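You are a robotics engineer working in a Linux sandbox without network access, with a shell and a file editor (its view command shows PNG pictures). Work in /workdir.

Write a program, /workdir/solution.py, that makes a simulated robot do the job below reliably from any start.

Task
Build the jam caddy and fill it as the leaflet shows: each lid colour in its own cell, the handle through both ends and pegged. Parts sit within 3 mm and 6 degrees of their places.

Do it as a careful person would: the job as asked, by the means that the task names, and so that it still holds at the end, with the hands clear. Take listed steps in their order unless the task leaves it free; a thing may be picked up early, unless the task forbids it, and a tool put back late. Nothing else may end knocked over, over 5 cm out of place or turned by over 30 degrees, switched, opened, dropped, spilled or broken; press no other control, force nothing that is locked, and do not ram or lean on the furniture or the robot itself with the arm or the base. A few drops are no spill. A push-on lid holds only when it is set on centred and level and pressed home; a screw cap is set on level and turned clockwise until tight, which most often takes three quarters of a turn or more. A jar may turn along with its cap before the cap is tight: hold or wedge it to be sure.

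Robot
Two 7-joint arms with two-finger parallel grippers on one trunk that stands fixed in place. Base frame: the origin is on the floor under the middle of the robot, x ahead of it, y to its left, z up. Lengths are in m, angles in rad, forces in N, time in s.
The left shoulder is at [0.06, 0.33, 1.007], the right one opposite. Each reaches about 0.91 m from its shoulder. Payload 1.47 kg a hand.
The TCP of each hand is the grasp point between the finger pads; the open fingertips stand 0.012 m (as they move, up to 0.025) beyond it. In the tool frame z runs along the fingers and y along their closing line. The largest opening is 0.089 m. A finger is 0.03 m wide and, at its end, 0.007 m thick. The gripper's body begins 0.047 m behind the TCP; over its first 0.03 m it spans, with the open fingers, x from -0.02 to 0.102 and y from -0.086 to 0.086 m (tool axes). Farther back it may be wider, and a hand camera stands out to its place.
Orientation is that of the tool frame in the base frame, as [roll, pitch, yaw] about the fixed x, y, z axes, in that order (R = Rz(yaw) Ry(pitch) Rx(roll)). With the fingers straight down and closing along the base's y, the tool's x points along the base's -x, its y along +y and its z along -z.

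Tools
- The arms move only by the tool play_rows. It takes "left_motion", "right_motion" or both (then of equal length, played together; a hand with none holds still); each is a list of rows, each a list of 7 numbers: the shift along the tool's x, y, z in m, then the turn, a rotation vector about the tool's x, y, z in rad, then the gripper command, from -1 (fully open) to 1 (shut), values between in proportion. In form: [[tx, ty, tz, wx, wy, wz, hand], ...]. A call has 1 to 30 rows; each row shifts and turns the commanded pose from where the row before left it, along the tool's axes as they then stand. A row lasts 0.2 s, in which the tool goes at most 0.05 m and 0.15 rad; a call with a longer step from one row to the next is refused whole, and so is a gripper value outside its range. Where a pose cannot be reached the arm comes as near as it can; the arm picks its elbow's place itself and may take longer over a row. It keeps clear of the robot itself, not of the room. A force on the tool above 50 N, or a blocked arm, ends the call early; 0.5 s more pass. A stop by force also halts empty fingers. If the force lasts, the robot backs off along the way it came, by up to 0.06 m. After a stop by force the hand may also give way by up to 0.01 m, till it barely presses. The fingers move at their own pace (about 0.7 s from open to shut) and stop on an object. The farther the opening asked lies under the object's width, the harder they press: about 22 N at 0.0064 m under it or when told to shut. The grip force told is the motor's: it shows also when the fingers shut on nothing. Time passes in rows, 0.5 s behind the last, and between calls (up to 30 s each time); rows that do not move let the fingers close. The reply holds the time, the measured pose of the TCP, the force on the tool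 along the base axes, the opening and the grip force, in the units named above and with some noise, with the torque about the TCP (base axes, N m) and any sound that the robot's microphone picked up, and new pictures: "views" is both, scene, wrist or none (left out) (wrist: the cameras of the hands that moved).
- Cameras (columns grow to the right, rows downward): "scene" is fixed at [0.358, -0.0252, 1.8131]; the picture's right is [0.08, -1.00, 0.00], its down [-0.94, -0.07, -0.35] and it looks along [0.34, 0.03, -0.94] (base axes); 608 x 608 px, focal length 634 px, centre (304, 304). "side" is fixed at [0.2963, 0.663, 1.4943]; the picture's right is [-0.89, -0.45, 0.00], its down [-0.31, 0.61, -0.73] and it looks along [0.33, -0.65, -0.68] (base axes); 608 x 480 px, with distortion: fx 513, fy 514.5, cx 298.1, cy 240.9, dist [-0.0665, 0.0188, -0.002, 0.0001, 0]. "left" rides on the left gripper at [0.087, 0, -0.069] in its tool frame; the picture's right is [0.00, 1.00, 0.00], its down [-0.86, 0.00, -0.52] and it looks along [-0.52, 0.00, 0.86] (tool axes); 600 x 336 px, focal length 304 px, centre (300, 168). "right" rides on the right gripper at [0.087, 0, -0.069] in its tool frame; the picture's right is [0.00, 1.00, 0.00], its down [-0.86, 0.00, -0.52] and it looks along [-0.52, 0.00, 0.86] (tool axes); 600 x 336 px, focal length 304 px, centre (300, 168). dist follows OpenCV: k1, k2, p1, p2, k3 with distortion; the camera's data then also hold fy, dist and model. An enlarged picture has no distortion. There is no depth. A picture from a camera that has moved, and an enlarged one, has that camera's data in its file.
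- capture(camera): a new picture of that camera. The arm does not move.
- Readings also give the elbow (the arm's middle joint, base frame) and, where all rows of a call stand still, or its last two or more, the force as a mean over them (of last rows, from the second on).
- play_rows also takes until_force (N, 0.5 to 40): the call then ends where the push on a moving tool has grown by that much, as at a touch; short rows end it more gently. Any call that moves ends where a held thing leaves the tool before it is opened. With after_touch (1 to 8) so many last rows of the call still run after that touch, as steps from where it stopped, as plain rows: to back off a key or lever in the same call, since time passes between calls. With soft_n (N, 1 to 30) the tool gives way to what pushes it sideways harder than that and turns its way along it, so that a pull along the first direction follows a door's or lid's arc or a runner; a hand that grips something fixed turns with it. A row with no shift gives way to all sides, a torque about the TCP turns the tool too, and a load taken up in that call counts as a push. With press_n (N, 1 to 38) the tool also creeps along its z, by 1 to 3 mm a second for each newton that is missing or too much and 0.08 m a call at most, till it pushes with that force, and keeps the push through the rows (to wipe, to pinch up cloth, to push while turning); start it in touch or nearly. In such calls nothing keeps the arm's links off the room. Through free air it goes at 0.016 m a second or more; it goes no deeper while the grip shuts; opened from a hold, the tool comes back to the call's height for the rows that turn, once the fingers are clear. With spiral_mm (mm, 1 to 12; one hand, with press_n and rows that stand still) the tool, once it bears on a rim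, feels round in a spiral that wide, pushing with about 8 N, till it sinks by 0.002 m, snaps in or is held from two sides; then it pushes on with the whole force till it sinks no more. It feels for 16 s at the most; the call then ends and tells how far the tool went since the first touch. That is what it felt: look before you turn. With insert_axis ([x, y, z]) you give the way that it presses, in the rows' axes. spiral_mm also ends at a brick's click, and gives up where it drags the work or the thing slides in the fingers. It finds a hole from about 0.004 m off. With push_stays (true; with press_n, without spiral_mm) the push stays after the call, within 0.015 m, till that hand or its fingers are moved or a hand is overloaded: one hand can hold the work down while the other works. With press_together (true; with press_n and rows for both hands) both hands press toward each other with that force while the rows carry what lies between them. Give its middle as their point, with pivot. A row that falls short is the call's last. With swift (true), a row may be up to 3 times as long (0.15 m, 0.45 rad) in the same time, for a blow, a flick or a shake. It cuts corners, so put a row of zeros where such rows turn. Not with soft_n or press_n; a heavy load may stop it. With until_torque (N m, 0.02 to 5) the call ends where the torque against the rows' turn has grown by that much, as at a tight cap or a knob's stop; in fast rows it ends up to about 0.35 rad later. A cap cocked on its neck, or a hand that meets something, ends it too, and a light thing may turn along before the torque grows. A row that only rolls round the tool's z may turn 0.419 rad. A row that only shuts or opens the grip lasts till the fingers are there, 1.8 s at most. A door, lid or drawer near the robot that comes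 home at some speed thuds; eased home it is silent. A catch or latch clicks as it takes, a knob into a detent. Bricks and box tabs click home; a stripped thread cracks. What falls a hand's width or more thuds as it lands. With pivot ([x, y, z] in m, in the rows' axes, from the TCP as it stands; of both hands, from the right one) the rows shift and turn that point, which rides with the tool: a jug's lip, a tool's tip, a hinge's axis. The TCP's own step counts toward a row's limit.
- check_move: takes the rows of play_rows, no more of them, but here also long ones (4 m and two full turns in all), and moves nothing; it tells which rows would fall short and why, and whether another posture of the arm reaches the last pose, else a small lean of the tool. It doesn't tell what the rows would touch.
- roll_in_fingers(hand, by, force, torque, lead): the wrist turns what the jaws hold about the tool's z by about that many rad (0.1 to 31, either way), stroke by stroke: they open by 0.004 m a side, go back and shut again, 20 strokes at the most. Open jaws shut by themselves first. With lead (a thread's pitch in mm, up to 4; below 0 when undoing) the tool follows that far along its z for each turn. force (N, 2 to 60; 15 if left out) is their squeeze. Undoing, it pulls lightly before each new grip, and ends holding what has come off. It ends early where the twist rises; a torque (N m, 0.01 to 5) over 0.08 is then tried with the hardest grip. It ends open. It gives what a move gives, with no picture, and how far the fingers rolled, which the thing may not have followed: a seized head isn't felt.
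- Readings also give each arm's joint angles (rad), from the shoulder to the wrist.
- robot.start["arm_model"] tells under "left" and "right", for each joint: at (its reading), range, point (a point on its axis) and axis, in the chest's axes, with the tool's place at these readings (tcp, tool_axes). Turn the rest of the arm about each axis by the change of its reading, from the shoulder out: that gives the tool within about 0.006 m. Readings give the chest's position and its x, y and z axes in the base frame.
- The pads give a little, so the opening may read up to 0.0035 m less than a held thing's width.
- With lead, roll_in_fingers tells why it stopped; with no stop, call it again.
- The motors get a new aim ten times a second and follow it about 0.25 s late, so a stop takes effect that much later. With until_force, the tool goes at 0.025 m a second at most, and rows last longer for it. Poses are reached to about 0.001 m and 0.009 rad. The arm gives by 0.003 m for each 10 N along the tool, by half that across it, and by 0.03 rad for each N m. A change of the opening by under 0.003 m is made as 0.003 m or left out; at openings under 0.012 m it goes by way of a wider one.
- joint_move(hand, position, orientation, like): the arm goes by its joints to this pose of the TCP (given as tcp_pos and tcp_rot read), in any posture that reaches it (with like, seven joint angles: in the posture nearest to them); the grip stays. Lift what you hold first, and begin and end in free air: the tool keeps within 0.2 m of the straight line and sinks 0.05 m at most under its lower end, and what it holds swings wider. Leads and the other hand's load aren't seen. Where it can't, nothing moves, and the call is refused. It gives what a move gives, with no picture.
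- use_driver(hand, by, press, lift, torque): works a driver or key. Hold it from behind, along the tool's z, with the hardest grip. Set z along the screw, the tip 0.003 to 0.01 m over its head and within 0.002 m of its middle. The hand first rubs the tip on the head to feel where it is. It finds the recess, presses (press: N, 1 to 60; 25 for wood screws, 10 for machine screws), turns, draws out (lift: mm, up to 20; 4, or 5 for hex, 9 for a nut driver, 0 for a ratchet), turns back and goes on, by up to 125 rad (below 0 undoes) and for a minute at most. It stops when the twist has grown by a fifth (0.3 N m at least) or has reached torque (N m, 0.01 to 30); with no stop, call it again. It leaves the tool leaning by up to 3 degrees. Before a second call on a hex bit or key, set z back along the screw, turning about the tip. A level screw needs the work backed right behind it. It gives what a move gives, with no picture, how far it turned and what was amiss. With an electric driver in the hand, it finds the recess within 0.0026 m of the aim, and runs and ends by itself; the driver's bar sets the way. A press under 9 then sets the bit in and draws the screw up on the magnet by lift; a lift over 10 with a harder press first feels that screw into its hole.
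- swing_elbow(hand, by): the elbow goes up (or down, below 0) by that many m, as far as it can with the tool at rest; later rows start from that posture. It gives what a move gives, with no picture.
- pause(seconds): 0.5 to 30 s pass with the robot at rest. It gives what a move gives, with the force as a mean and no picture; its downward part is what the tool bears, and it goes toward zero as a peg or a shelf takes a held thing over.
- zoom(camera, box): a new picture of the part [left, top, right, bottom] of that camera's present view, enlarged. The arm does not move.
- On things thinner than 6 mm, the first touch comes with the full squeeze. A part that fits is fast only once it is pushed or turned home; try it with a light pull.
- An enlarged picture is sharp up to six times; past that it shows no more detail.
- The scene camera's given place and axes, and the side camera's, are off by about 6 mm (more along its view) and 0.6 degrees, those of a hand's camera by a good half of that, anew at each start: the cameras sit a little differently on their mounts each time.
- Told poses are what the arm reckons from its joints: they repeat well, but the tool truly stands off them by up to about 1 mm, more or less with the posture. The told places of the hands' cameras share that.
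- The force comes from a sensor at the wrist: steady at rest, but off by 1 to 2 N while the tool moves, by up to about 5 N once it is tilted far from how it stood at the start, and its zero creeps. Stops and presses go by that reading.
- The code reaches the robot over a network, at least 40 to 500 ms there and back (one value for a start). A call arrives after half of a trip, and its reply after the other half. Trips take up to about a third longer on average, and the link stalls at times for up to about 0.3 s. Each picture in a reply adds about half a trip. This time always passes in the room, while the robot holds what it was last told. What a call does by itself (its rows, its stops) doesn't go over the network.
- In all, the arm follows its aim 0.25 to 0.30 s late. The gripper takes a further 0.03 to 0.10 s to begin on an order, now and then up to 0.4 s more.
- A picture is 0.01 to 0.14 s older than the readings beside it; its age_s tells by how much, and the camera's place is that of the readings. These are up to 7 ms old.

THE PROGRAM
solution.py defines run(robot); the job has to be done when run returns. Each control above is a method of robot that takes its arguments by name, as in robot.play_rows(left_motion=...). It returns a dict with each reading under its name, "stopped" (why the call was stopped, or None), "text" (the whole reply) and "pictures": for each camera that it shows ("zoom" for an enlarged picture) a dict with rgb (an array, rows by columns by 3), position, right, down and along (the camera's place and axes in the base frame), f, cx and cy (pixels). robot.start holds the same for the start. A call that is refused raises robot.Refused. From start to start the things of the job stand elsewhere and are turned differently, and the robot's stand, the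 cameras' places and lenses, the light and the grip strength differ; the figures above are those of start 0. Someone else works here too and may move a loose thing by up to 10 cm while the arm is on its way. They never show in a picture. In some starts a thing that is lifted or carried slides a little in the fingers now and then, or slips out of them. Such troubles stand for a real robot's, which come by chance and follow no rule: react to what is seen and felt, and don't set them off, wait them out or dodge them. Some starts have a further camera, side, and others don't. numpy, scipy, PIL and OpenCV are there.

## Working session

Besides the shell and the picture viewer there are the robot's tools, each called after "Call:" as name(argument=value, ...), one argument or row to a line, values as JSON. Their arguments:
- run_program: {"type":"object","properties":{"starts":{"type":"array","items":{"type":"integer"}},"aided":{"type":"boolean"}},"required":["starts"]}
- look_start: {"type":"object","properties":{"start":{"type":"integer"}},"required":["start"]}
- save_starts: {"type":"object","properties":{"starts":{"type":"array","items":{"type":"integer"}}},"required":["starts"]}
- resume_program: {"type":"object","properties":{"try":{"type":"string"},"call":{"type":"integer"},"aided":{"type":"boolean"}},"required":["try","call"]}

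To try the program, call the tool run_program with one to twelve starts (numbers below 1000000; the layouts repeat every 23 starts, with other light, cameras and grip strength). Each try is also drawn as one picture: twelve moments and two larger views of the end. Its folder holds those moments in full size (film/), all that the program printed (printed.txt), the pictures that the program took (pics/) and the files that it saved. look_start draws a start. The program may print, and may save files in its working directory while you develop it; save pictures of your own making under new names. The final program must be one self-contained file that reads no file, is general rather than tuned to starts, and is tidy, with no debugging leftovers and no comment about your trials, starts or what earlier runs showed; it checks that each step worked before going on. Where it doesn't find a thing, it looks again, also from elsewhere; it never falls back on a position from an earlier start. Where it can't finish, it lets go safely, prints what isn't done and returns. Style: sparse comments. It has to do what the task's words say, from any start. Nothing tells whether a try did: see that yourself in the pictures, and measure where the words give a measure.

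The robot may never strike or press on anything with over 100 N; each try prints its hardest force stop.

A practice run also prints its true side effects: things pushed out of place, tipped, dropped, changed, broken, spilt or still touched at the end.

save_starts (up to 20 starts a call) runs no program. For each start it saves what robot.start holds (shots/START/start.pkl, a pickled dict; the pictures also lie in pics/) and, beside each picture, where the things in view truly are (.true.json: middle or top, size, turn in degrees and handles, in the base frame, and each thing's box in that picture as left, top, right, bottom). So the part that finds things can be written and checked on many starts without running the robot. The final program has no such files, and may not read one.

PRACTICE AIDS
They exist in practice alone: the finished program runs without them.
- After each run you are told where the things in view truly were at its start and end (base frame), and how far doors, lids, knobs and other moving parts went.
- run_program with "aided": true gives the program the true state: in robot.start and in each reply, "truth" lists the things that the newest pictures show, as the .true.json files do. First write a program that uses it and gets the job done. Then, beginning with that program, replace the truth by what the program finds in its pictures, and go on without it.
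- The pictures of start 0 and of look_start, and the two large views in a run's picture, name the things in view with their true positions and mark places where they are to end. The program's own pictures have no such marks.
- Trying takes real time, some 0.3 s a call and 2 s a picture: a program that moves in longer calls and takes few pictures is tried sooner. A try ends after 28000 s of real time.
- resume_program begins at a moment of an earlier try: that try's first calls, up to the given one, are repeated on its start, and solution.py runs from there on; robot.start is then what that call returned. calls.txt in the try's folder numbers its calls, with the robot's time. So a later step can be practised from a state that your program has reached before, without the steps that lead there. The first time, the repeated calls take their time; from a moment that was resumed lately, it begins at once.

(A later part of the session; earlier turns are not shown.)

View /tmp/m1.png

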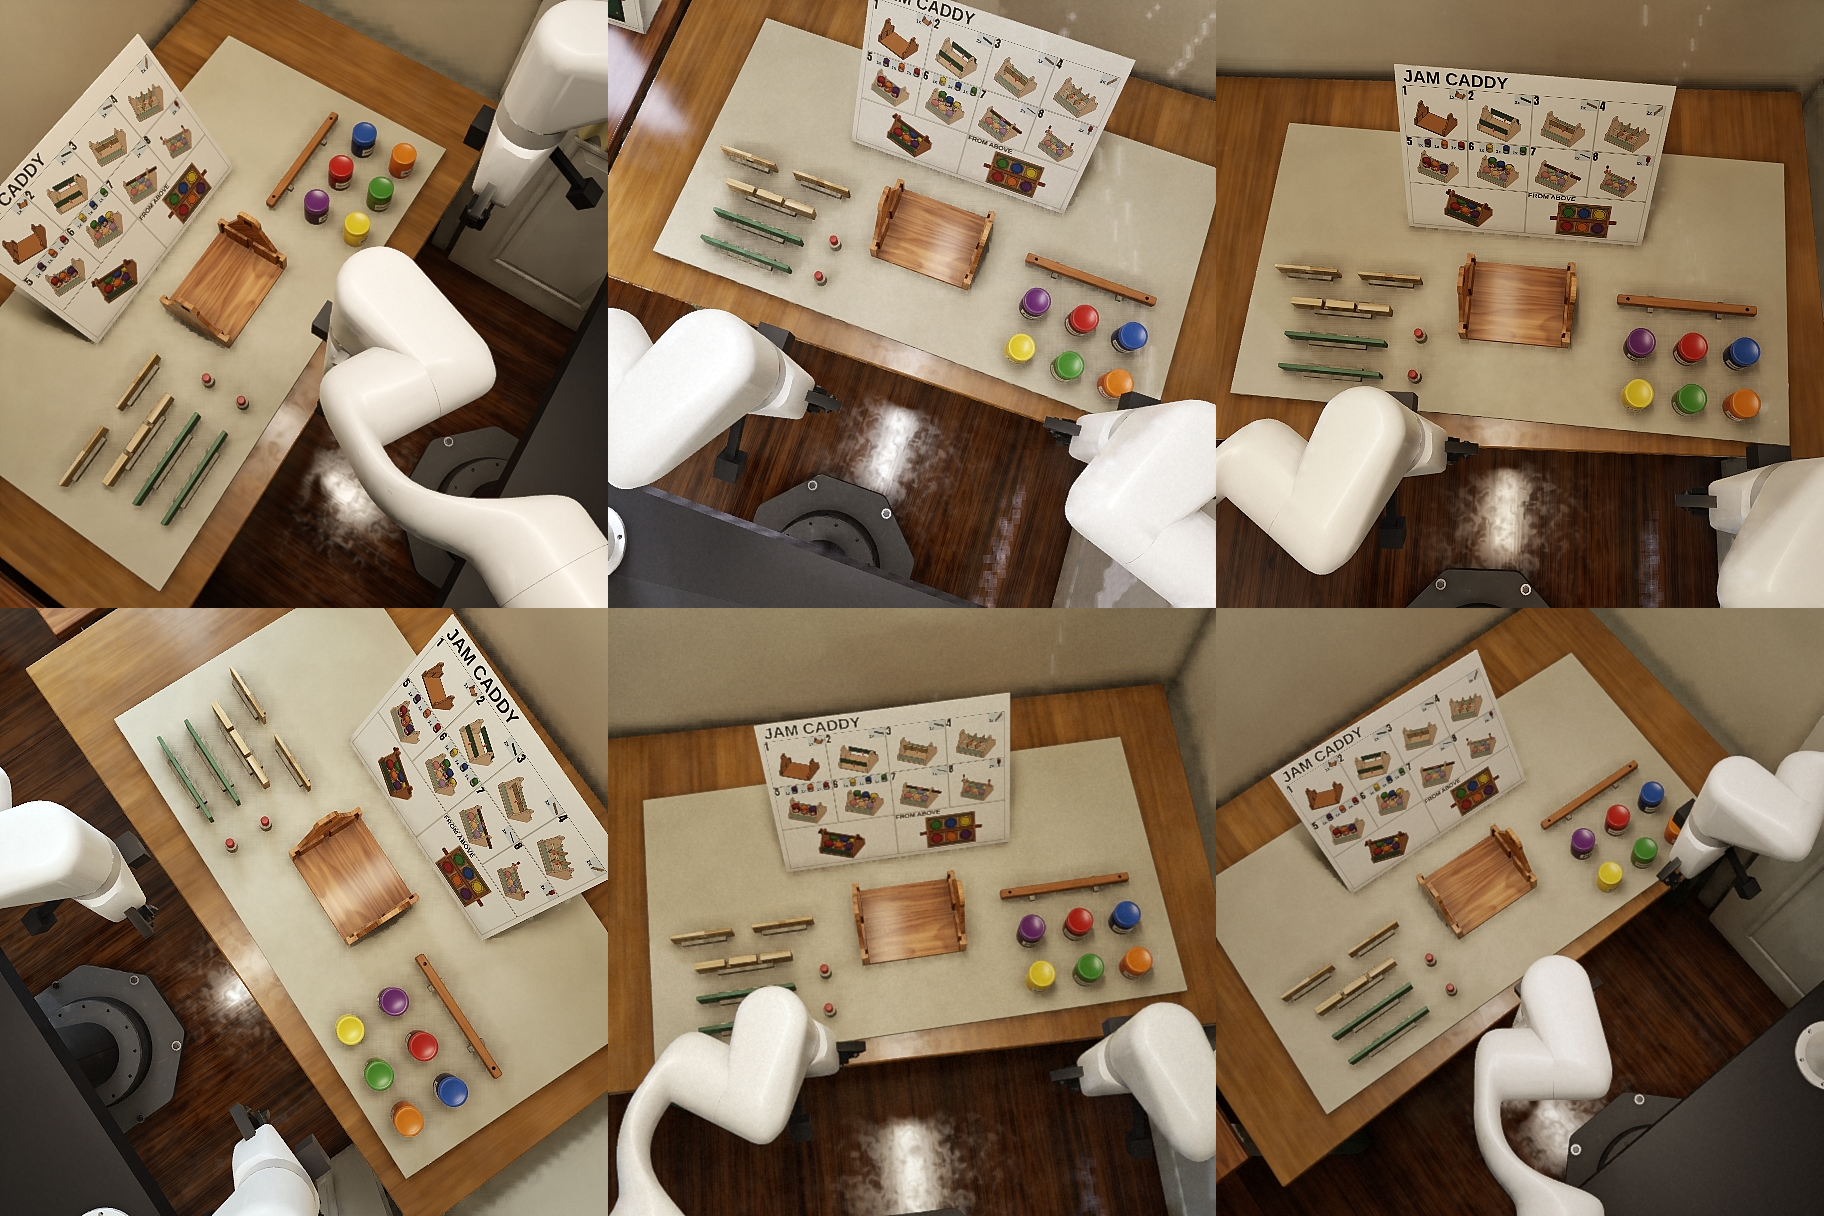

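View /tmp/m2.png

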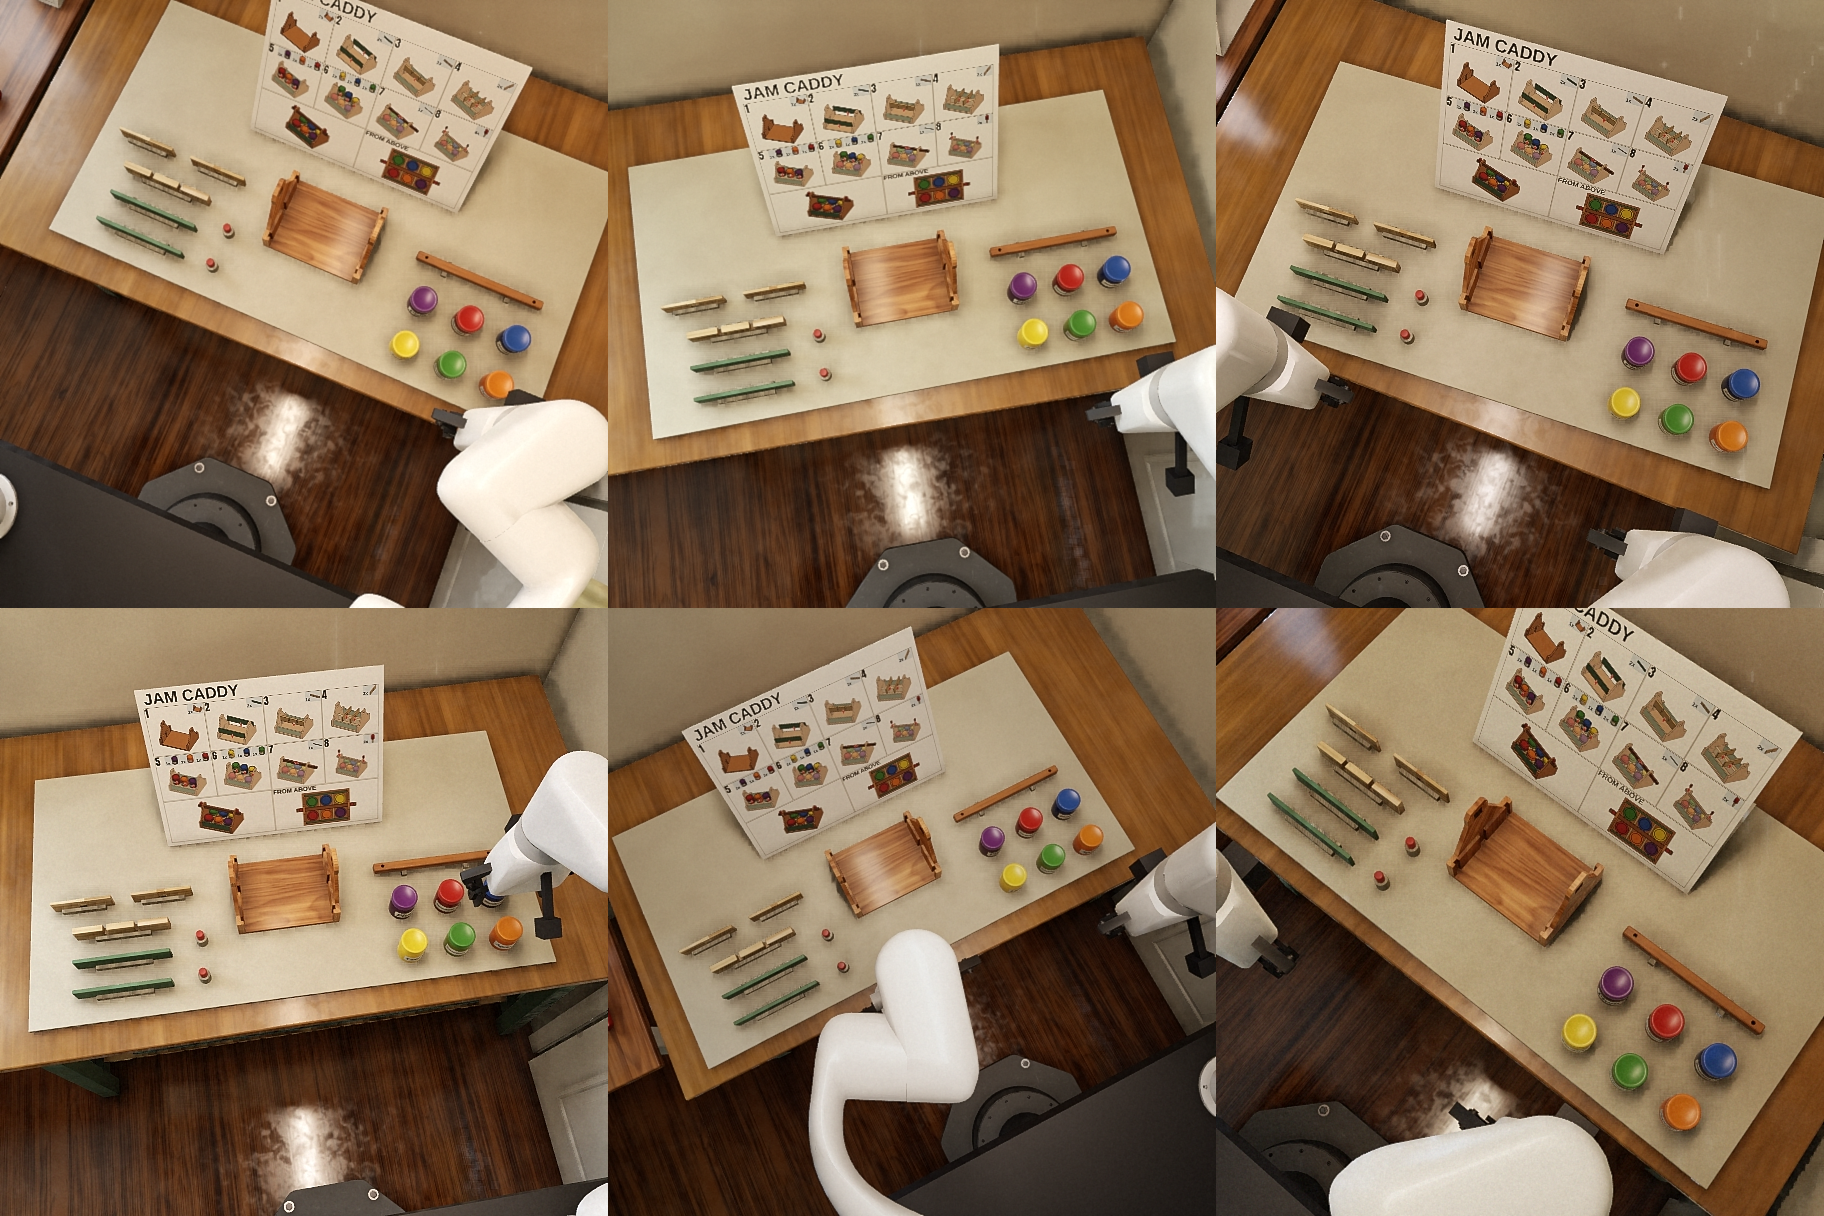

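```bash
mkdir -p /workdir/dev; cd /workdir; cat > dev/kin.py <<'EOF'
import pickle, numpy as np
from scipy.spatial.transform import Rotation as Rot
d=pickle.load(open('/workdir/shots/0/start.pkl','rb'))
M=d['arm_model']; CH=np.array(d['chest position'])
def fk(side,q,all=False):
    m=M[side]; P=np.array(m['point']); A=np.array(m['axis']); A/=np.linalg.norm(A,axis=1)[:,None]
    R=np.eye(3); t=np.zeros(3); pts=[]; axs=[]
    for i in range(7):
        pts.append(R@P[i]+t+CH); axs.append(R@A[i])
        r=Rot.from_rotvec(A[i]*(q[i]-m['at'][i])).as_matrix()
        t=R@(P[i]-r@P[i])+t; R=R@r
    p=R@np.array(m['tcp'])+t+CH; Rt=R@np.array(m['tool_axes']).T
    return (p,Rt,np.array(pts),np.array(axs)) if all else (p,Rt)
if __name__=='__main__':
    for s in ['left','right']:
        p,R,pts,axs=fk(s,M[s]['at'],True)
        print(p,np.round(R,3)); print(np.round(pts,4))
        print('upper',np.linalg.norm(pts[3]-pts[1]),'fore',np.linalg.norm(pts[4]-pts[3]),'wrist in tool',R.T@(pts[4]-p))
EOF
python3 dev/kin.py; grep -h -A0 -i 'cre\|scr' /tmp/a.txt; python3 - <<'EOF'
import json
for s in (8,13,15):
  for cam in ['scene','side','left','right']:
    for x in json.load(open(f'/workdir/shots/{s}/pics/000_{cam}.true.json'))['things']:
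        if x['name'][:3] in('cre','scr'): print(s,cam,x)
EOF
```

```text
[0.3814 0.0896 1.0622] [[-1. -0.  0.]
 [-0.  1.  0.]
 [-0.  0. -1.]]
[[0.0601 0.33   1.007 ]
 [0.0601 0.33   1.007 ]
 [0.0096 0.3897 1.2894]
 [0.0494 0.3584 1.3031]
 [0.3227 0.138  1.309 ]
 [0.3227 0.138  1.309 ]
 [0.3813 0.0896 1.212 ]]
upper 0.29765123886857925 fore 0.3511464936461704 wrist in tool [ 0.05857176  0.04845523 -0.24681967]
[ 0.405  -0.2245  1.0919] [[-1.     0.002 -0.001]
 [ 0.002  1.    -0.   ]
 [ 0.001 -0.    -1.   ]]
[[ 6.0100e-02 -3.3000e-01  1.0070e+00]
 [ 6.0100e-02 -3.3000e-01  1.0070e+00]
 [ 1.0000e-03 -4.6470e-01  1.2604e+00]
 [ 4.4300e-02 -4.4390e-01  1.2816e+00]
 [ 3.4250e-01 -2.6740e-01  1.3387e+00]
 [ 3.4250e-01 -2.6740e-01  1.3387e+00]
 [ 4.0510e-01 -2.2440e-01  1.2417e+00]]
upper 0.2977045683223554 fore 0.3511921126676964 wrist in tool [ 0.06260412 -0.04304936 -0.24674767]
     cream work board [0.792, -0.081, 0.738] [0.94, 0.52, 0.032] -93.0 [0.722, 0.754]
--
     scrap tin [0.715, 0.71, 0.734] [0.11, 0.09, 0.024] -90.0 [0.722, 0.746]
--
     scrap tin [0.715, 0.71, 0.734] [0.11, 0.09, 0.024] -90.0 [0.722, 0.746]
8 scene {'name': 'cream work board', 'centre': [0.792, -0.081, 0.738], 'size': [0.94, 0.52, 0.032], 'yaw': -93.0, 'tilt': 0, 'foot_top_z': [0.722, 0.754], 'box': [14, 123, 574, 446]}
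8 side {'name': 'cream work board', 'centre': [0.792, -0.081, 0.738], 'size': [0.94, 0.52, 0.032], 'yaw': -93.0, 'tilt': 0, 'foot_top_z': [0.722, 0.754], 'box': [120, 147, 426, 491]}
8 left {'name': 'cream work board', 'centre': [0.792, -0.081, 0.738], 'size': [0.94, 0.52, 0.032], 'yaw': -93.0, 'tilt': 0, 'foot_top_z': [0.722, 0.754], 'box': [0, 117, 579, 336]}
8 right {'name': 'cream work board', 'centre': [0.792, -0.081, 0.738], 'size': [0.94, 0.52, 0.032], 'yaw': -93.0, 'tilt': 0, 'foot_top_z': [0.722, 0.754], 'box': [165, 125, 600, 336]}
13 scene {'name': 'scrap tin', 'centre': [0.715, 0.71, 0.734], 'size': [0.11, 0.09, 0.024], 'yaw': -90.0, 'tilt': 0, 'foot_top_z': [0.722, 0.746]}
13 side {'name': 'scrap tin', 'centre': [0.715, 0.71, 0.734], 'size': [0.11, 0.09, 0.024], 'yaw': -90.0, 'tilt': 0, 'foot_top_z': [0.722, 0.746]}
13 left {'name': 'scrap tin', 'centre': [0.715, 0.71, 0.734], 'size': [0.11, 0.09, 0.024], 'yaw': -90.0, 'tilt': 0, 'foot_top_z': [0.722, 0.746], 'box': [331, 198, 415, 254]}
13 right {'name': 'scrap tin', 'centre': [0.715, 0.71, 0.734], 'size': [0.11, 0.09, 0.024], 'yaw': -90.0, 'tilt': 0, 'foot_top_z': [0.722, 0.746]}
15 scene {'name': 'scrap tin', 'centre': [0.715, 0.71, 0.734], 'size': [0.11, 0.09, 0.024], 'yaw': -90.0, 'tilt': 0, 'foot_top_z': [0.722, 0.746]}
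15 side {'name': 'scrap tin', 'centre': [0.715, 0.71, 0.734], 'size': [0.11, 0.09, 0.024], 'yaw': -90.0, 'tilt': 0, 'foot_top_z': [0.722, 0.746], 'box': [57, 456, 117, 489]}
15 left {'name': 'scrap tin', 'centre': [0.715, 0.71, 0.734], 'size': [0.11, 0.09, 0.024], 'yaw': -90.0, 'tilt': 0, 'foot_top_z': [0.722, 0.746], 'box': [307, 210, 386, 263]}
15 right {'name': 'scrap tin', 'centre': [0.715, 0.71, 0.734], 'size': [0.11, 0.09, 0.024], 'yaw': -90.0, 'tilt': 0, 'foot_top_z': [0.722, 0.746]}
```

Call:
save_starts(
  starts=[23,24,25,26,27,28,29,30,31,32,33,34,35,36,37,38,39,40,41,42],
)

```text
shots/23: start.pkl, pics/000_scene.true.json, pics/000_right.true.json, pics/000_left.true.json, pics/000_side.true.json
shots/24: start.pkl, pics/000_scene.true.json, pics/000_right.true.json, pics/000_left.true.json, pics/000_side.true.json
shots/25: start.pkl, pics/000_scene.true.json, pics/000_right.true.json, pics/000_left.true.json, pics/000_side.true.json
shots/26: start.pkl, pics/000_scene.true.json, pics/000_right.true.json, pics/000_left.true.json, pics/000_side.true.json
shots/27: start.pkl, pics/000_scene.true.json, pics/000_right.true.json, pics/000_left.true.json, pics/000_side.true.json
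shots/28: start.pkl, pics/000_scene.true.json, pics/000_right.true.json, pics/000_left.true.json, pics/000_side.true.json
shots/29: start.pkl, pics/000_scene.true.json, pics/000_right.true.json, pics/000_left.true.json, pics/000_side.true.json
shots/30: start.pkl, pics/000_scene.true.json, pics/000_right.true.json, pics/000_left.true.json, pics/000_side.true.json
shots/31: start.pkl, pics/000_scene.true.json, pics/000_right.true.json, pics/000_left.true.json, pics/000_side.true.json
shots/32: start.pkl, pics/000_scene.true.json, pics/000_right.true.json, pics/000_left.true.json, pics/000_side.true.json
shots/33: start.pkl, pics/000_scene.true.json, pics/000_right.true.json, pics/000_left.true.json, pics/000_side.true.json
shots/34: start.pkl, pics/000_scene.true.json, pics/000_right.true.json, pics/000_left.true.json, pics/000_side.true.json
shots/35: start.pkl, pics/000_scene.true.json, pics/000_right.true.json, pics/000_left.true.json, pics/000_side.true.json
shots/36: start.pkl, pics/000_scene.true.json, pics/000_right.true.json, pics/000_left.true.json, pics/000_side.true.json
shots/37: start.pkl, pics/000_scene.true.json, pics/000_right.true.json, pics/000_left.true.json, pics/000_side.true.json
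shots/38: start.pkl, pics/000_scene.true.json, pics/000_right.true.json, pics/000_left.true.json, pics/000_side.true.json
shots/39: start.pkl, pics/000_scene.true.json, pics/000_right.true.json, pics/000_left.true.json, pics/000_side.true.json
shots/40: start.pkl, pics/000_scene.true.json, pics/000_right.true.json, pics/000_left.true.json, pics/000_side.true.json
shots/41: start.pkl, pics/000_scene.true.json, pics/000_right.true.json, pics/000_left.true.json, pics/000_side.true.json
shots/42: start.pkl, pics/000_scene.true.json, pics/000_right.true.json, pics/000_left.true.json, pics/000_side.true.json
```

```bash
cd /workdir
cat > dev/lib.py <<'EOF'
import numpy as np, pickle
from scipy.spatial.transform import Rotation as Rot
from PIL import Image
def Rz(a): return Rot.from_euler('z',a).as_matrix()
def Ry(a): return Rot.from_euler('y',a).as_matrix()
def Rx(a): return Rot.from_euler('x',a).as_matrix()
DOWN=np.diag([-1.,1,-1])
def ori(yaw=0,lean=0): return Rz(np.radians(yaw))@DOWN@Ry(np.radians(lean))
class Bot:
    def __init__(s,robot):
        s.r=robot; s.last=dict(robot.start); s.g={'left':-1,'right':-1}; s.log=[]
    def upd(s,r):
        s.last.update(r); return r
    def pose(s,h): return np.array(s.last[h+'_tcp_pos']),Rot.from_euler('xyz',s.last[h+'_tcp_rot']).as_matrix()
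    def rows(s,h,p,R,step=0.04,g=None,start=None):
        p0,R0=start or s.pose(h); p=np.array(p,float)
        w=Rot.from_matrix(R0.T@R).as_rotvec()
        n=max(1,int(np.ceil(max(np.linalg.norm(p-p0)/step,np.linalg.norm(w)/0.14))))
        out=[]
        for i in range(n):
            Ri=R0@Rot.from_rotvec(w*i/n).as_matrix()
            out.append([*map(float,Ri.T@(p-p0)/n),*map(float,w/n),s.g[h] if g is None else g])
        return out
    def go(s,h,p,R=None,step=0.04,**kw):
        if R is None: R=s.pose(h)[1]
        rows=s.rows(h,p,R,step)
        for i in range(0,len(rows),30):
            r=s.upd(s.r.play_rows(**{h+'_motion':rows[i:i+30]},**kw))
        q,Q=s.pose(h)
        print(f"go {h} {np.round(p,4)} err {np.round((q-p)*1000,1)} rot {np.round(np.degrees(Rot.from_matrix(Q@R.T).as_rotvec()),2)} F {r[h+'_ft_force']} w {r[h+'_width']} j {r[h+'_joint angles']} stop {r['stopped']}")
        return r
    def grip(s,h,w):
        s.g[h]=float(np.clip(1-2*w/0.089,-1,1))
        r=s.upd(s.r.play_rows(**{h+'_motion':[[0,0,0,0,0,0,s.g[h]]]}))
        print('grip',h,w,r[h+'_width'],r[h+'_grip_force'],r[h+'_ft_force']); return r
    def shot(s,cam,name,box=None):
        r=s.r.capture(camera=cam) if box is None else s.r.zoom(camera=cam,box=[int(b) for b in box])
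        p=r['pictures'][cam if box is None else 'zoom']
        Image.fromarray(p['rgb']).save(name+'.png')
        p=dict(p,cam=cam,state={k:v for k,v in s.last.items() if k not in('pictures','text')})
        pickle.dump(p,open(name+'.pkl','wb')); return p
def proj(p,X):
    d=np.asarray(X)-p['position']; z=d@p['along']
    return np.stack([p['cx']+p['f']*(d@p['right'])/z,p['cy']+p['f']*(d@p['down'])/z],-1)
EOF
cat > solution.py <<'EOF'
import sys; sys.path.insert(0,'/workdir/dev')
from lib import *
def run(robot):
    b=Bot(robot); S=robot.start['pictures']['side']
    b.go('right',[0.42,-0.35,1.05],ori())
    r=b.go('left',[0.55,0.12,0.95],ori())
    print(r['text'])
    b.go('left',[0.55,0.12,0.95],ori())
    b.go('left',[0.55,0.12,0.95],ori())
    b.go('left',[0.60,0.25,0.88],ori(60))
    for w in (0.089,0.05,0.02,0.0):
        b.grip('left',w)
        u=proj(S,b.pose('left')[0])
        b.shot('side',f'g{int(w*1000)}',[u[0]-90,u[1]-110,u[0]+90,u[1]+32])
        b.shot('left',f'w{int(w*1000)}')
    b.shot('side','side')
    b.grip('left',0.089)
    b.go('left',[0.66,0.03,0.90],ori(0,-15))
    b.shot('left','c1')
    print(robot.check_move(left_motion=b.rows('left',[0.80,0.0,0.78],ori(90),step=1))['text'])
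EOF
```

```text
(no output)
```

Call:
run_program(
  starts=[0],
)

```text
start 0: the program ran to its end; ended at 22 s after 22 calls; force stops 0; side effects: none; picture: runs/004_start0/film.png
truly, at the start (base frame, m): caddy frame middle [0.746, 0.0, 0.795], turned -91.0 degrees; side slat middle [0.6, 0.302, 0.748], turned -91.0 degrees; side slat middle [0.655, 0.301, 0.748], turned -91.0 degrees; long divider middle [0.713, 0.3, 0.748], turned -91.0 degrees; short divider middle [0.772, 0.37, 0.748], turned -91.0 degrees; short divider middle [0.771, 0.225, 0.748], turned -91.0 degrees; strawberry jam jar middle [0.683, -0.294, 0.76], turned -116.0 degrees; apricot jam jar middle [0.597, -0.378, 0.76], turned -99.0 degrees; plum jam jar middle [0.684, -0.209, 0.76], turned -82.0 degrees; gooseberry jam jar middle [0.598, -0.293, 0.76], turned -115.0 degrees; blueberry jam jar middle [0.682, -0.379, 0.76], turned -98.0 degrees; lemon jam jar middle [0.599, -0.208, 0.76], turned -81.0 degrees; handle bar middle [0.763, -0.29, 0.749], turned -91.0 degrees; peg middle [0.603, 0.162, 0.752], turned -91.0 degrees; peg middle [0.673, 0.161, 0.752], turned -91.0 degrees
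truly, at the end (base frame, m): caddy frame middle [0.746, 0.0, 0.795], turned -91.0 degrees; side slat middle [0.6, 0.302, 0.748], turned -91.0 degrees; side slat middle [0.655, 0.301, 0.748], turned -91.0 degrees; long divider middle [0.713, 0.3, 0.748], turned -91.0 degrees; short divider middle [0.772, 0.37, 0.748], turned -91.0 degrees; short divider middle [0.771, 0.225, 0.748], turned -91.0 degrees; strawberry jam jar middle [0.683, -0.294, 0.76], turned -116.0 degrees; apricot jam jar middle [0.597, -0.378, 0.76], turned -99.0 degrees; plum jam jar middle [0.684, -0.209, 0.76], turned -82.0 degrees; gooseberry jam jar middle [0.598, -0.293, 0.76], turned -115.0 degrees; blueberry jam jar middle [0.682, -0.379, 0.76], turned -98.0 degrees; lemon jam jar middle [0.599, -0.208, 0.76], turned -81.0 degrees; handle bar middle [0.763, -0.29, 0.749], turned -91.0 degrees; peg middle [0.603, 0.162, 0.752], turned -91.0 degrees; peg middle [0.673, 0.161, 0.752], turned -91.0 degrees; cream work board middle [0.806, -0.001, 0.738], turned -91.0 degrees
go right [ 0.42 -0.35  1.05] err [-5.2 48.7 15.7] rot [-0.32  0.11  0.32] F [0.1, 0.0, 0.3] w 0.0887 j [1.025, -0.59, -0.702, 2.145, -0.374, 1.482, -2.698] stop stopped in row 4 (right hand): the arm was blocked; the commanded pose is now the measured one
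go left [0.55 0.12 0.95] err [ 0.3 -1.6  1.5] rot [-0.03 -0.11  0.03] F [0.0, -0.1, 0.0] w 0.0887 j [0.705, 0.237, -0.33, 1.805, 0.084, 1.112, -2.794] stop None
clock: 5.0
left_tcp_pos: [0.5503, 0.1184, 0.9515]
left_tcp_rot: [-3.141, 0.002, -3.141]
left_ft_force: [0.0, -0.1, 0.0]
left_wrist_torque: [0.02, 0.0, 0.0]
left_width: 0.0887
left_grip_force: 0.1
left_joint angles: [0.705, 0.237, -0.33, 1.805, 0.084, 1.112, -2.794]
left_elbow: [0.1602, 0.267, 1.28]
right_tcp_pos: [0.4148, -0.3012, 1.0658]
right_tcp_rot: [-3.136, -0.002, -3.136]
right_ft_force: [0.1, 0.1, 0.0]
right_wrist_torque: [-0.02, 0.03, 0.0]
right_width: 0.0887
right_grip_force: 0.1
right_joint angles: [1.025, -0.592, -0.702, 2.143, -0.374, 1.482, -2.698]
right_elbow: [0.0219, -0.459, 1.2731]
left joints allow a turn about the tool's z of: [0.175, -6.283]
chest position: [0.0001, 0.0, 1.007]
chest axes: [[1.0, 0.0, 0.0], [0.0, 1.0, 0.0], [0.0, 0.0, 1.0]]
hardest press of base, trunk or arm so far: 48 N
stops so far: 1
go left [0.55 0.12 0.95] err [ 0.   1.1 -0.3] rot [-0.03 -0.    0.03] F [-0.4, -0.4, -0.1] w 0.0887 j [0.703, 0.234, -0.33, 1.813, 0.084, 1.107, -2.798] stop None
go left [0.55 0.12 0.95] err [ 0.3 -0.2 -0.8] rot [-0.03 -0.11  0.03] F [0.0, -0.3, 0.0] w 0.0887 j [0.703, 0.236, -0.328, 1.813, 0.084, 1.105, -2.796] stop None
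go left [0.6  0.25 0.88] err [-0.5  0.8 -0.7] rot [-0.12  0.03 -0.32] F [-0.2, -0.4, 0.0] w 0.0887 j [0.625, 0.389, -0.538, 1.855, 0.241, 0.96, -2.117] stop None
grip left 0.089 0.0887 0.0 [0.0, -0.1, 0.1]
grip left 0.05 0.05 0.0 [-0.1, -0.4, -0.2]
grip left 0.02 0.02 0.1 [0.1, -0.2, 0.0]
grip left 0.0 0.0 18.1 [-0.3, -0.2, -0.1]
grip left 0.089 0.0887 0.0 [-0.2, -0.3, 0.0]
go left [0.66 0.03 0.9 ] err [ 0.6 -0.2 -0.5] rot [ 0.2   0.27 -0.27] F [0.2, -0.1, -0.2] w 0.0887 j [0.716, 0.604, -0.284, 1.497, 0.049, 0.836, -2.677] stop None
left hand would fall short: row 7, 8, 9, 10, 11, 12 (row 7: the arm is stretched; short by 0.012 m and 0.087 rad; no clear posture reaches the last pose from here)
```

```bash
cd /workdir; python3 - <<'EOF'
from PIL import Image
d='runs/004_start0/'
W=Image.new('RGB',(1216,960))
for i,n in enumerate(['g89','g20','g0','side']):
    W.paste(Image.open(d+n+'.png'),((i%2)*608,(i//2)*480))
W.save('/tmp/v.png')
W=Image.new('RGB',(1200,672))
for i,n in enumerate(['w89','w20','w0','c1']):
    W.paste(Image.open(d+n+'.png'),((i%2)*600,(i//2)*336))
W.save('/tmp/v2.png')
W=Image.new('RGB',(456*4,360*3))
for i,s in enumerate([1,2,3,4,5,6,7,8,9,10,11,12]):
    W.paste(Image.open(f'shots/{s}/pics/000_side.png').resize((456,360)),((i%4)*456,(i//4)*360))
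W.save('/tmp/v3.png')
EOF
```

```text
(no output)
```

View /tmp/v.png

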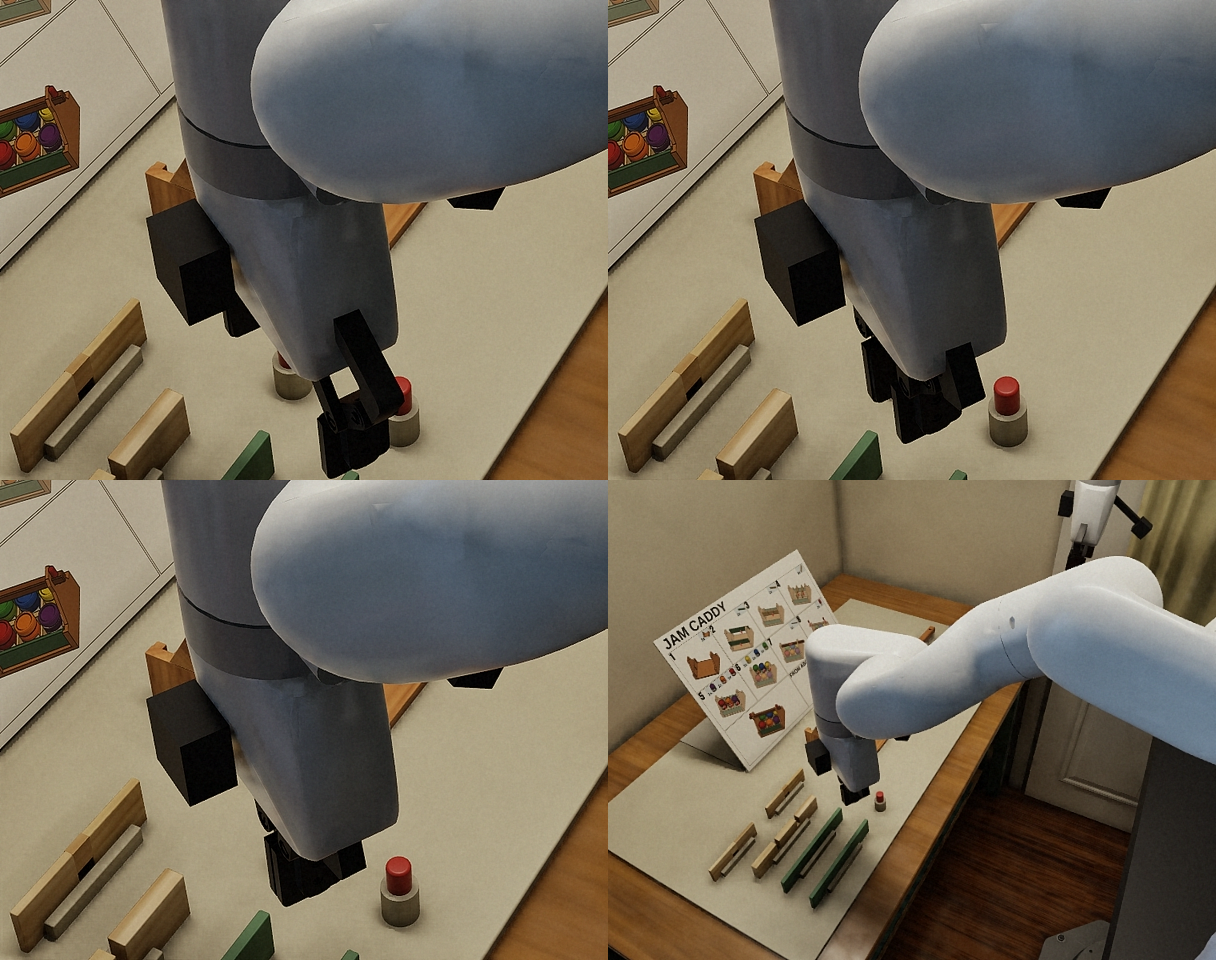

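View /tmp/v2.png

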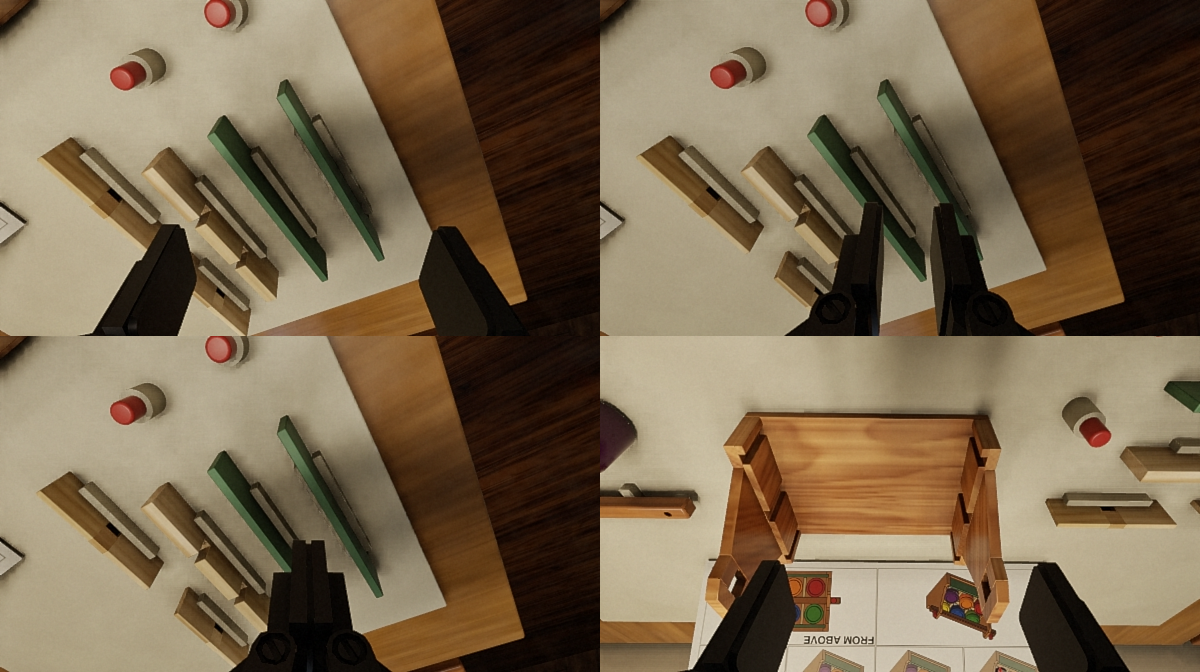

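View /tmp/v3.png

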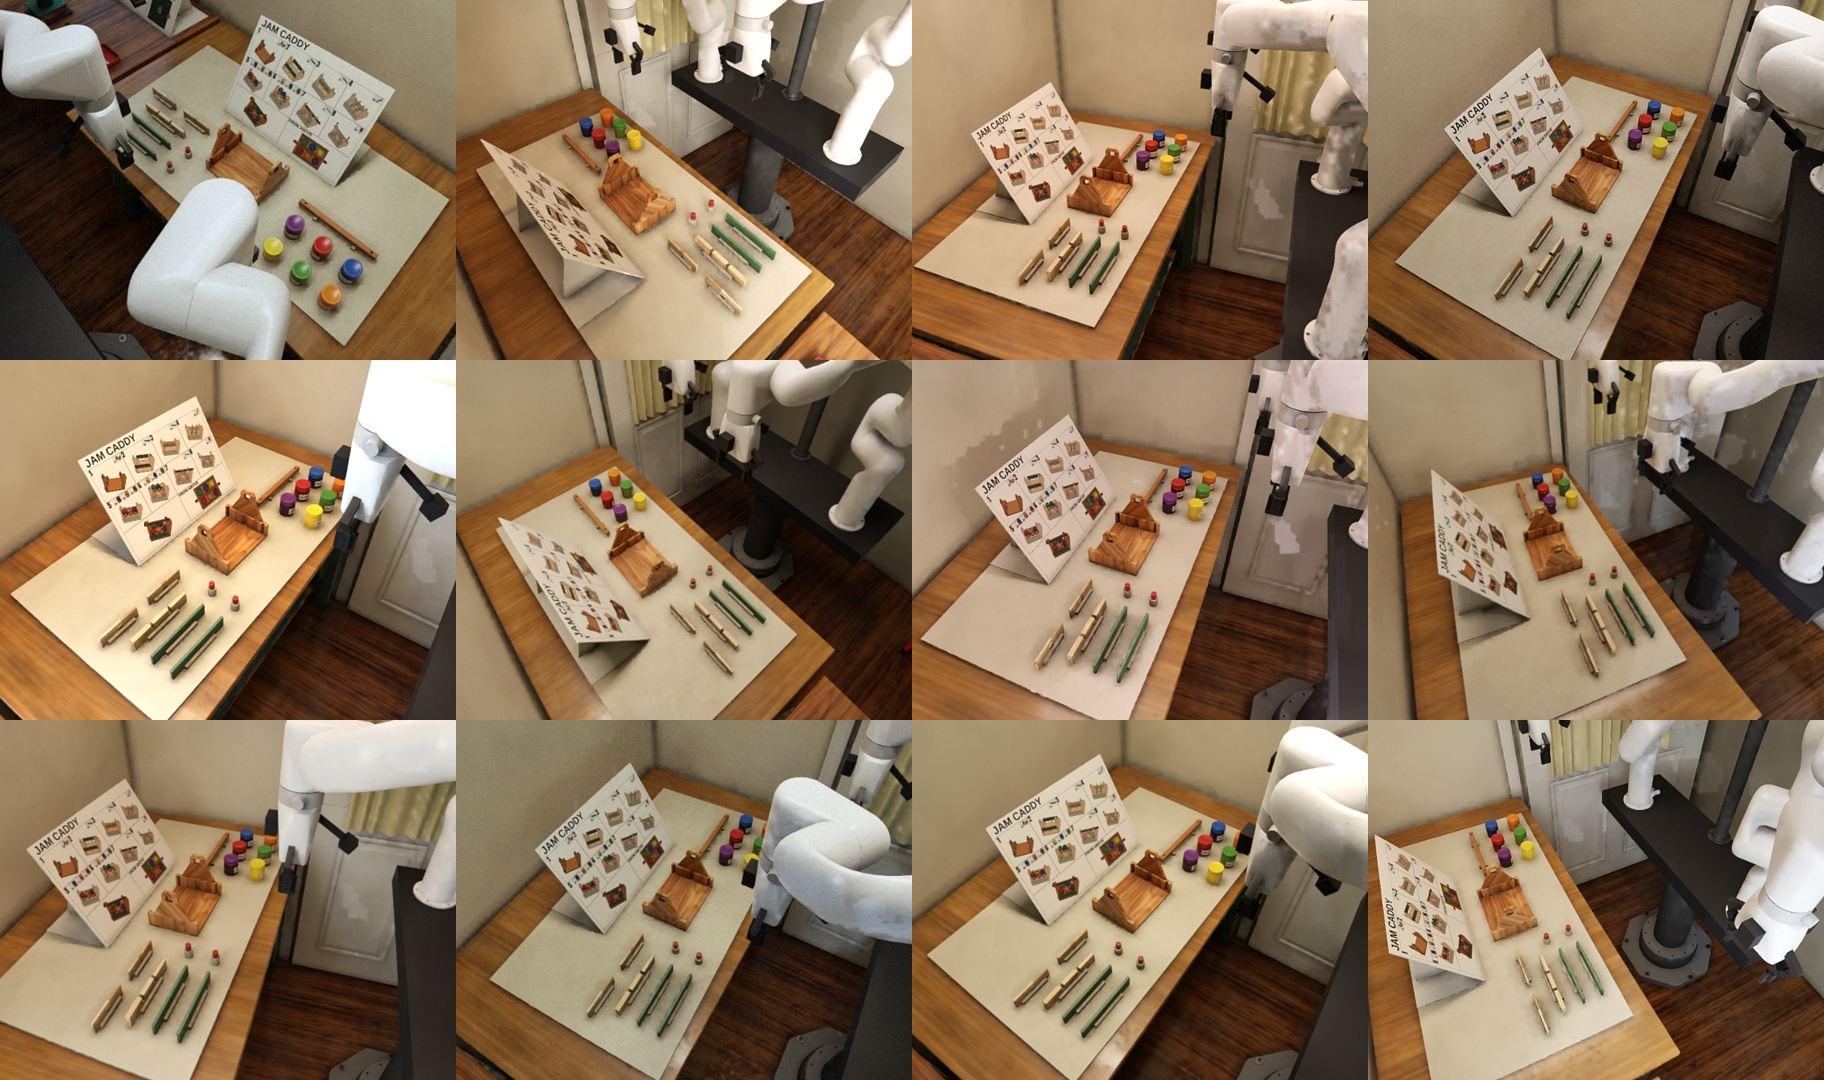

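```bash
cd /workdir
python3 - <<'EOF'
import pickle,numpy as np,json
def bp(p,u,v,z):
    d=p['along']+p['right']*(u-p['cx'])/p['f']+p['down']*(v-p['cy'])/p['f']
    return p['position']+d*(z-p['position'][2])/d[2]
d=pickle.load(open('shots/0/start.pkl','rb'))
p=d['pictures']['right']
print('table corner',bp(p,48,108,0.722),'floor/wall',bp(p,187,5,0),bp(p,185,55,0))
p=d['pictures']['side']
print('door bottom',bp(p,432,322,0),bp(p,515,352,0),'table far corner',bp(p,228,95,0.722))
for s in list(range(20))+list(range(23,43)):
    d=pickle.load(open(f'shots/{s}/start.pkl','rb'))
    c=[x for x in json.load(open(f'shots/{s}/pics/000_scene.true.json'))['things'] if x['name']=='caddy frame'][0]
    a=np.radians(c['yaw']+90); R=np.array([[np.cos(a),np.sin(a)],[-np.sin(a),np.cos(a)]])
    f=lambda p:np.round(R@(np.array(p[:2])-c['centre'][:2]),3)
    print(s,c['centre'][:2],c['yaw'],'sh',f([0.06,-0.33]),'elb',f(d['right_elbow']),d['right_elbow'][2],'side' in d['pictures'],d['left_joint angles'][6],d['right_joint angles'][6])
EOF
```

```text
table corner [ 0.47720793 -0.60654359  0.722     ] floor/wall [ 0.37711857 -0.60636062  0.        ] [ 0.53807287 -0.6451503   0.        ]
door bottom [ 0.39120276 -0.60158527  0.        ] [ 9.77209107e-02 -6.04592958e-01 -2.22044605e-16] table far corner [ 1.18024648 -0.58167538  0.722     ]
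0 [0.746, 0.0] -91.0 sh [-0.68  -0.342] elb [-0.694 -0.456] 1.2821 True -2.45 -2.539
1 [0.743, 0.02] -87.0 sh [-0.7   -0.314] elb [-0.763 -0.431] 1.2739 True -2.642 -2.625
2 [0.716, 0.061] -89.0 sh [-0.663 -0.379] elb [-0.576 -0.472] 1.2759 True -2.665 -2.581
3 [0.745, -0.028] -92.0 sh [-0.674 -0.326] elb [-0.688 -0.23 ] 1.289 True -2.466 2.784
4 [0.731, -0.01] -92.0 sh [-0.659 -0.343] elb [-0.708 -0.462] 1.2761 True -2.464 -2.627
5 [0.724, -0.043] -93.0 sh [-0.648 -0.321] elb [-0.659 -0.434] 1.282 True -2.491 -2.541
6 [0.742, 0.017] -89.0 sh [-0.688 -0.335] elb [-0.666 -0.445] 1.283 True -2.597 -2.436
7 [0.737, -0.038] -92.0 sh [-0.666 -0.315] elb [-0.694 -0.214] 1.2861 True -2.457 2.817
8 [0.732, -0.077] -93.0 sh [-0.658 -0.288] elb [-0.7   -0.128] 1.2552 True -2.51 2.641
9 [0.743, -0.07] -93.0 sh [-0.668 -0.295] elb [-0.7   -0.395] 1.2859 True -2.566 -2.813
10 [0.731, -0.041] -88.0 sh [-0.681 -0.265] elb [-0.747 -0.388] 1.2699 True -2.585 -2.627
11 [0.721, -0.025] -92.0 sh [-0.65  -0.328] elb [-0.647 -0.43 ] 1.2869 True -2.485 -2.684
12 [0.734, -0.024] -91.0 sh [-0.669 -0.318] elb [-0.675 -0.196] 1.279 True 2.567 2.747
13 [0.741, -0.035] -89.0 sh [-0.686 -0.283] elb [-0.72  -0.391] 1.282 True 2.484 -2.754
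14 [0.738, -0.065] -87.0 sh [-0.691 -0.229] elb [-0.716 -0.067] 1.2549 True -2.627 2.639
15 [0.734, 0.021] -91.0 sh [-0.668 -0.363] elb [-0.552 -0.483] 1.2541 True 2.494 -2.639
16 [0.726, 0.056] -89.0 sh [-0.673 -0.374] elb [-0.689 -0.474] 1.2871 True -2.641 -2.555
17 [0.713, -0.066] -91.0 sh [-0.648 -0.275] elb [-0.707 -0.111] 1.249 True -2.436 2.662
18 [0.739, 0.028] -92.0 sh [-0.666 -0.381] elb [-0.694 -0.468] 1.2911 True -2.599 -2.442
19 [0.74, 0.039] -91.0 sh [-0.673 -0.381] elb [-0.645 -0.481] 1.286 True -2.628 -2.438
23 [0.746, 0.0] -91.0 sh [-0.68  -0.342] elb [-0.733 -0.453] 1.2778 True 2.505 -2.712
24 [0.743, 0.02] -87.0 sh [-0.7   -0.314] elb [-0.74  -0.423] 1.281 True 2.461 -2.594
25 [0.716, 0.061] -89.0 sh [-0.663 -0.379] elb [-0.707 -0.483] 1.2831 True -2.653 -2.621
26 [0.745, -0.028] -92.0 sh [-0.674 -0.326] elb [-0.689 -0.436] 1.2829 True -2.635 -2.543
27 [0.731, -0.01] -92.0 sh [-0.659 -0.343] elb [-0.726 -0.462] 1.272 True -2.621 -2.669
28 [0.724, -0.042] -93.0 sh [-0.648 -0.322] elb [-0.717 -0.444] 1.2699 True -2.615 -2.756
29 [0.742, 0.017] -89.0 sh [-0.688 -0.335] elb [-0.665 -0.45 ] 1.28 True -2.616 -2.735
30 [0.737, -0.038] -92.0 sh [-0.666 -0.315] elb [-0.718 -0.197] 1.2747 True -2.602 2.777
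31 [0.732, -0.077] -93.0 sh [-0.658 -0.288] elb [-0.587 -0.162] 1.268 True -2.402 2.719
32 [0.743, -0.07] -93.0 sh [-0.668 -0.295] elb [-0.706 -0.134] 1.2541 True -2.417 2.695
33 [0.731, -0.041] -88.0 sh [-0.681 -0.265] elb [-0.705 -0.396] 1.273 True -2.45 -2.513
34 [0.721, -0.025] -92.0 sh [-0.65  -0.328] elb [-0.669 -0.239] 1.2908 True 2.571 2.822
35 [0.734, -0.024] -91.0 sh [-0.669 -0.318] elb [-0.654 -0.451] 1.2732 True 2.566 -2.435
36 [0.741, -0.035] -89.0 sh [-0.686 -0.283] elb [-0.652 -0.359] 1.2931 True 2.581 -2.833
37 [0.738, -0.065] -87.0 sh [-0.691 -0.229] elb [-0.677 -0.341] 1.283 True -2.628 -2.665
38 [0.734, 0.021] -91.0 sh [-0.668 -0.363] elb [-0.645 -0.485] 1.277 True -2.595 -2.417
39 [0.726, 0.056] -89.0 sh [-0.673 -0.374] elb [-0.702 -0.46 ] 1.2911 True -2.642 -2.431
40 [0.713, -0.066] -91.0 sh [-0.648 -0.275] elb [-0.606 -0.012] 1.1379 True -2.569 2.241
41 [0.739, 0.028] -92.0 sh [-0.666 -0.381] elb [-0.641 -0.5  ] 1.279 True -2.686 -2.428
42 [0.74, 0.039] -91.0 sh [-0.673 -0.381] elb [-0.65  -0.502] 1.278 True -2.602 -2.421
```

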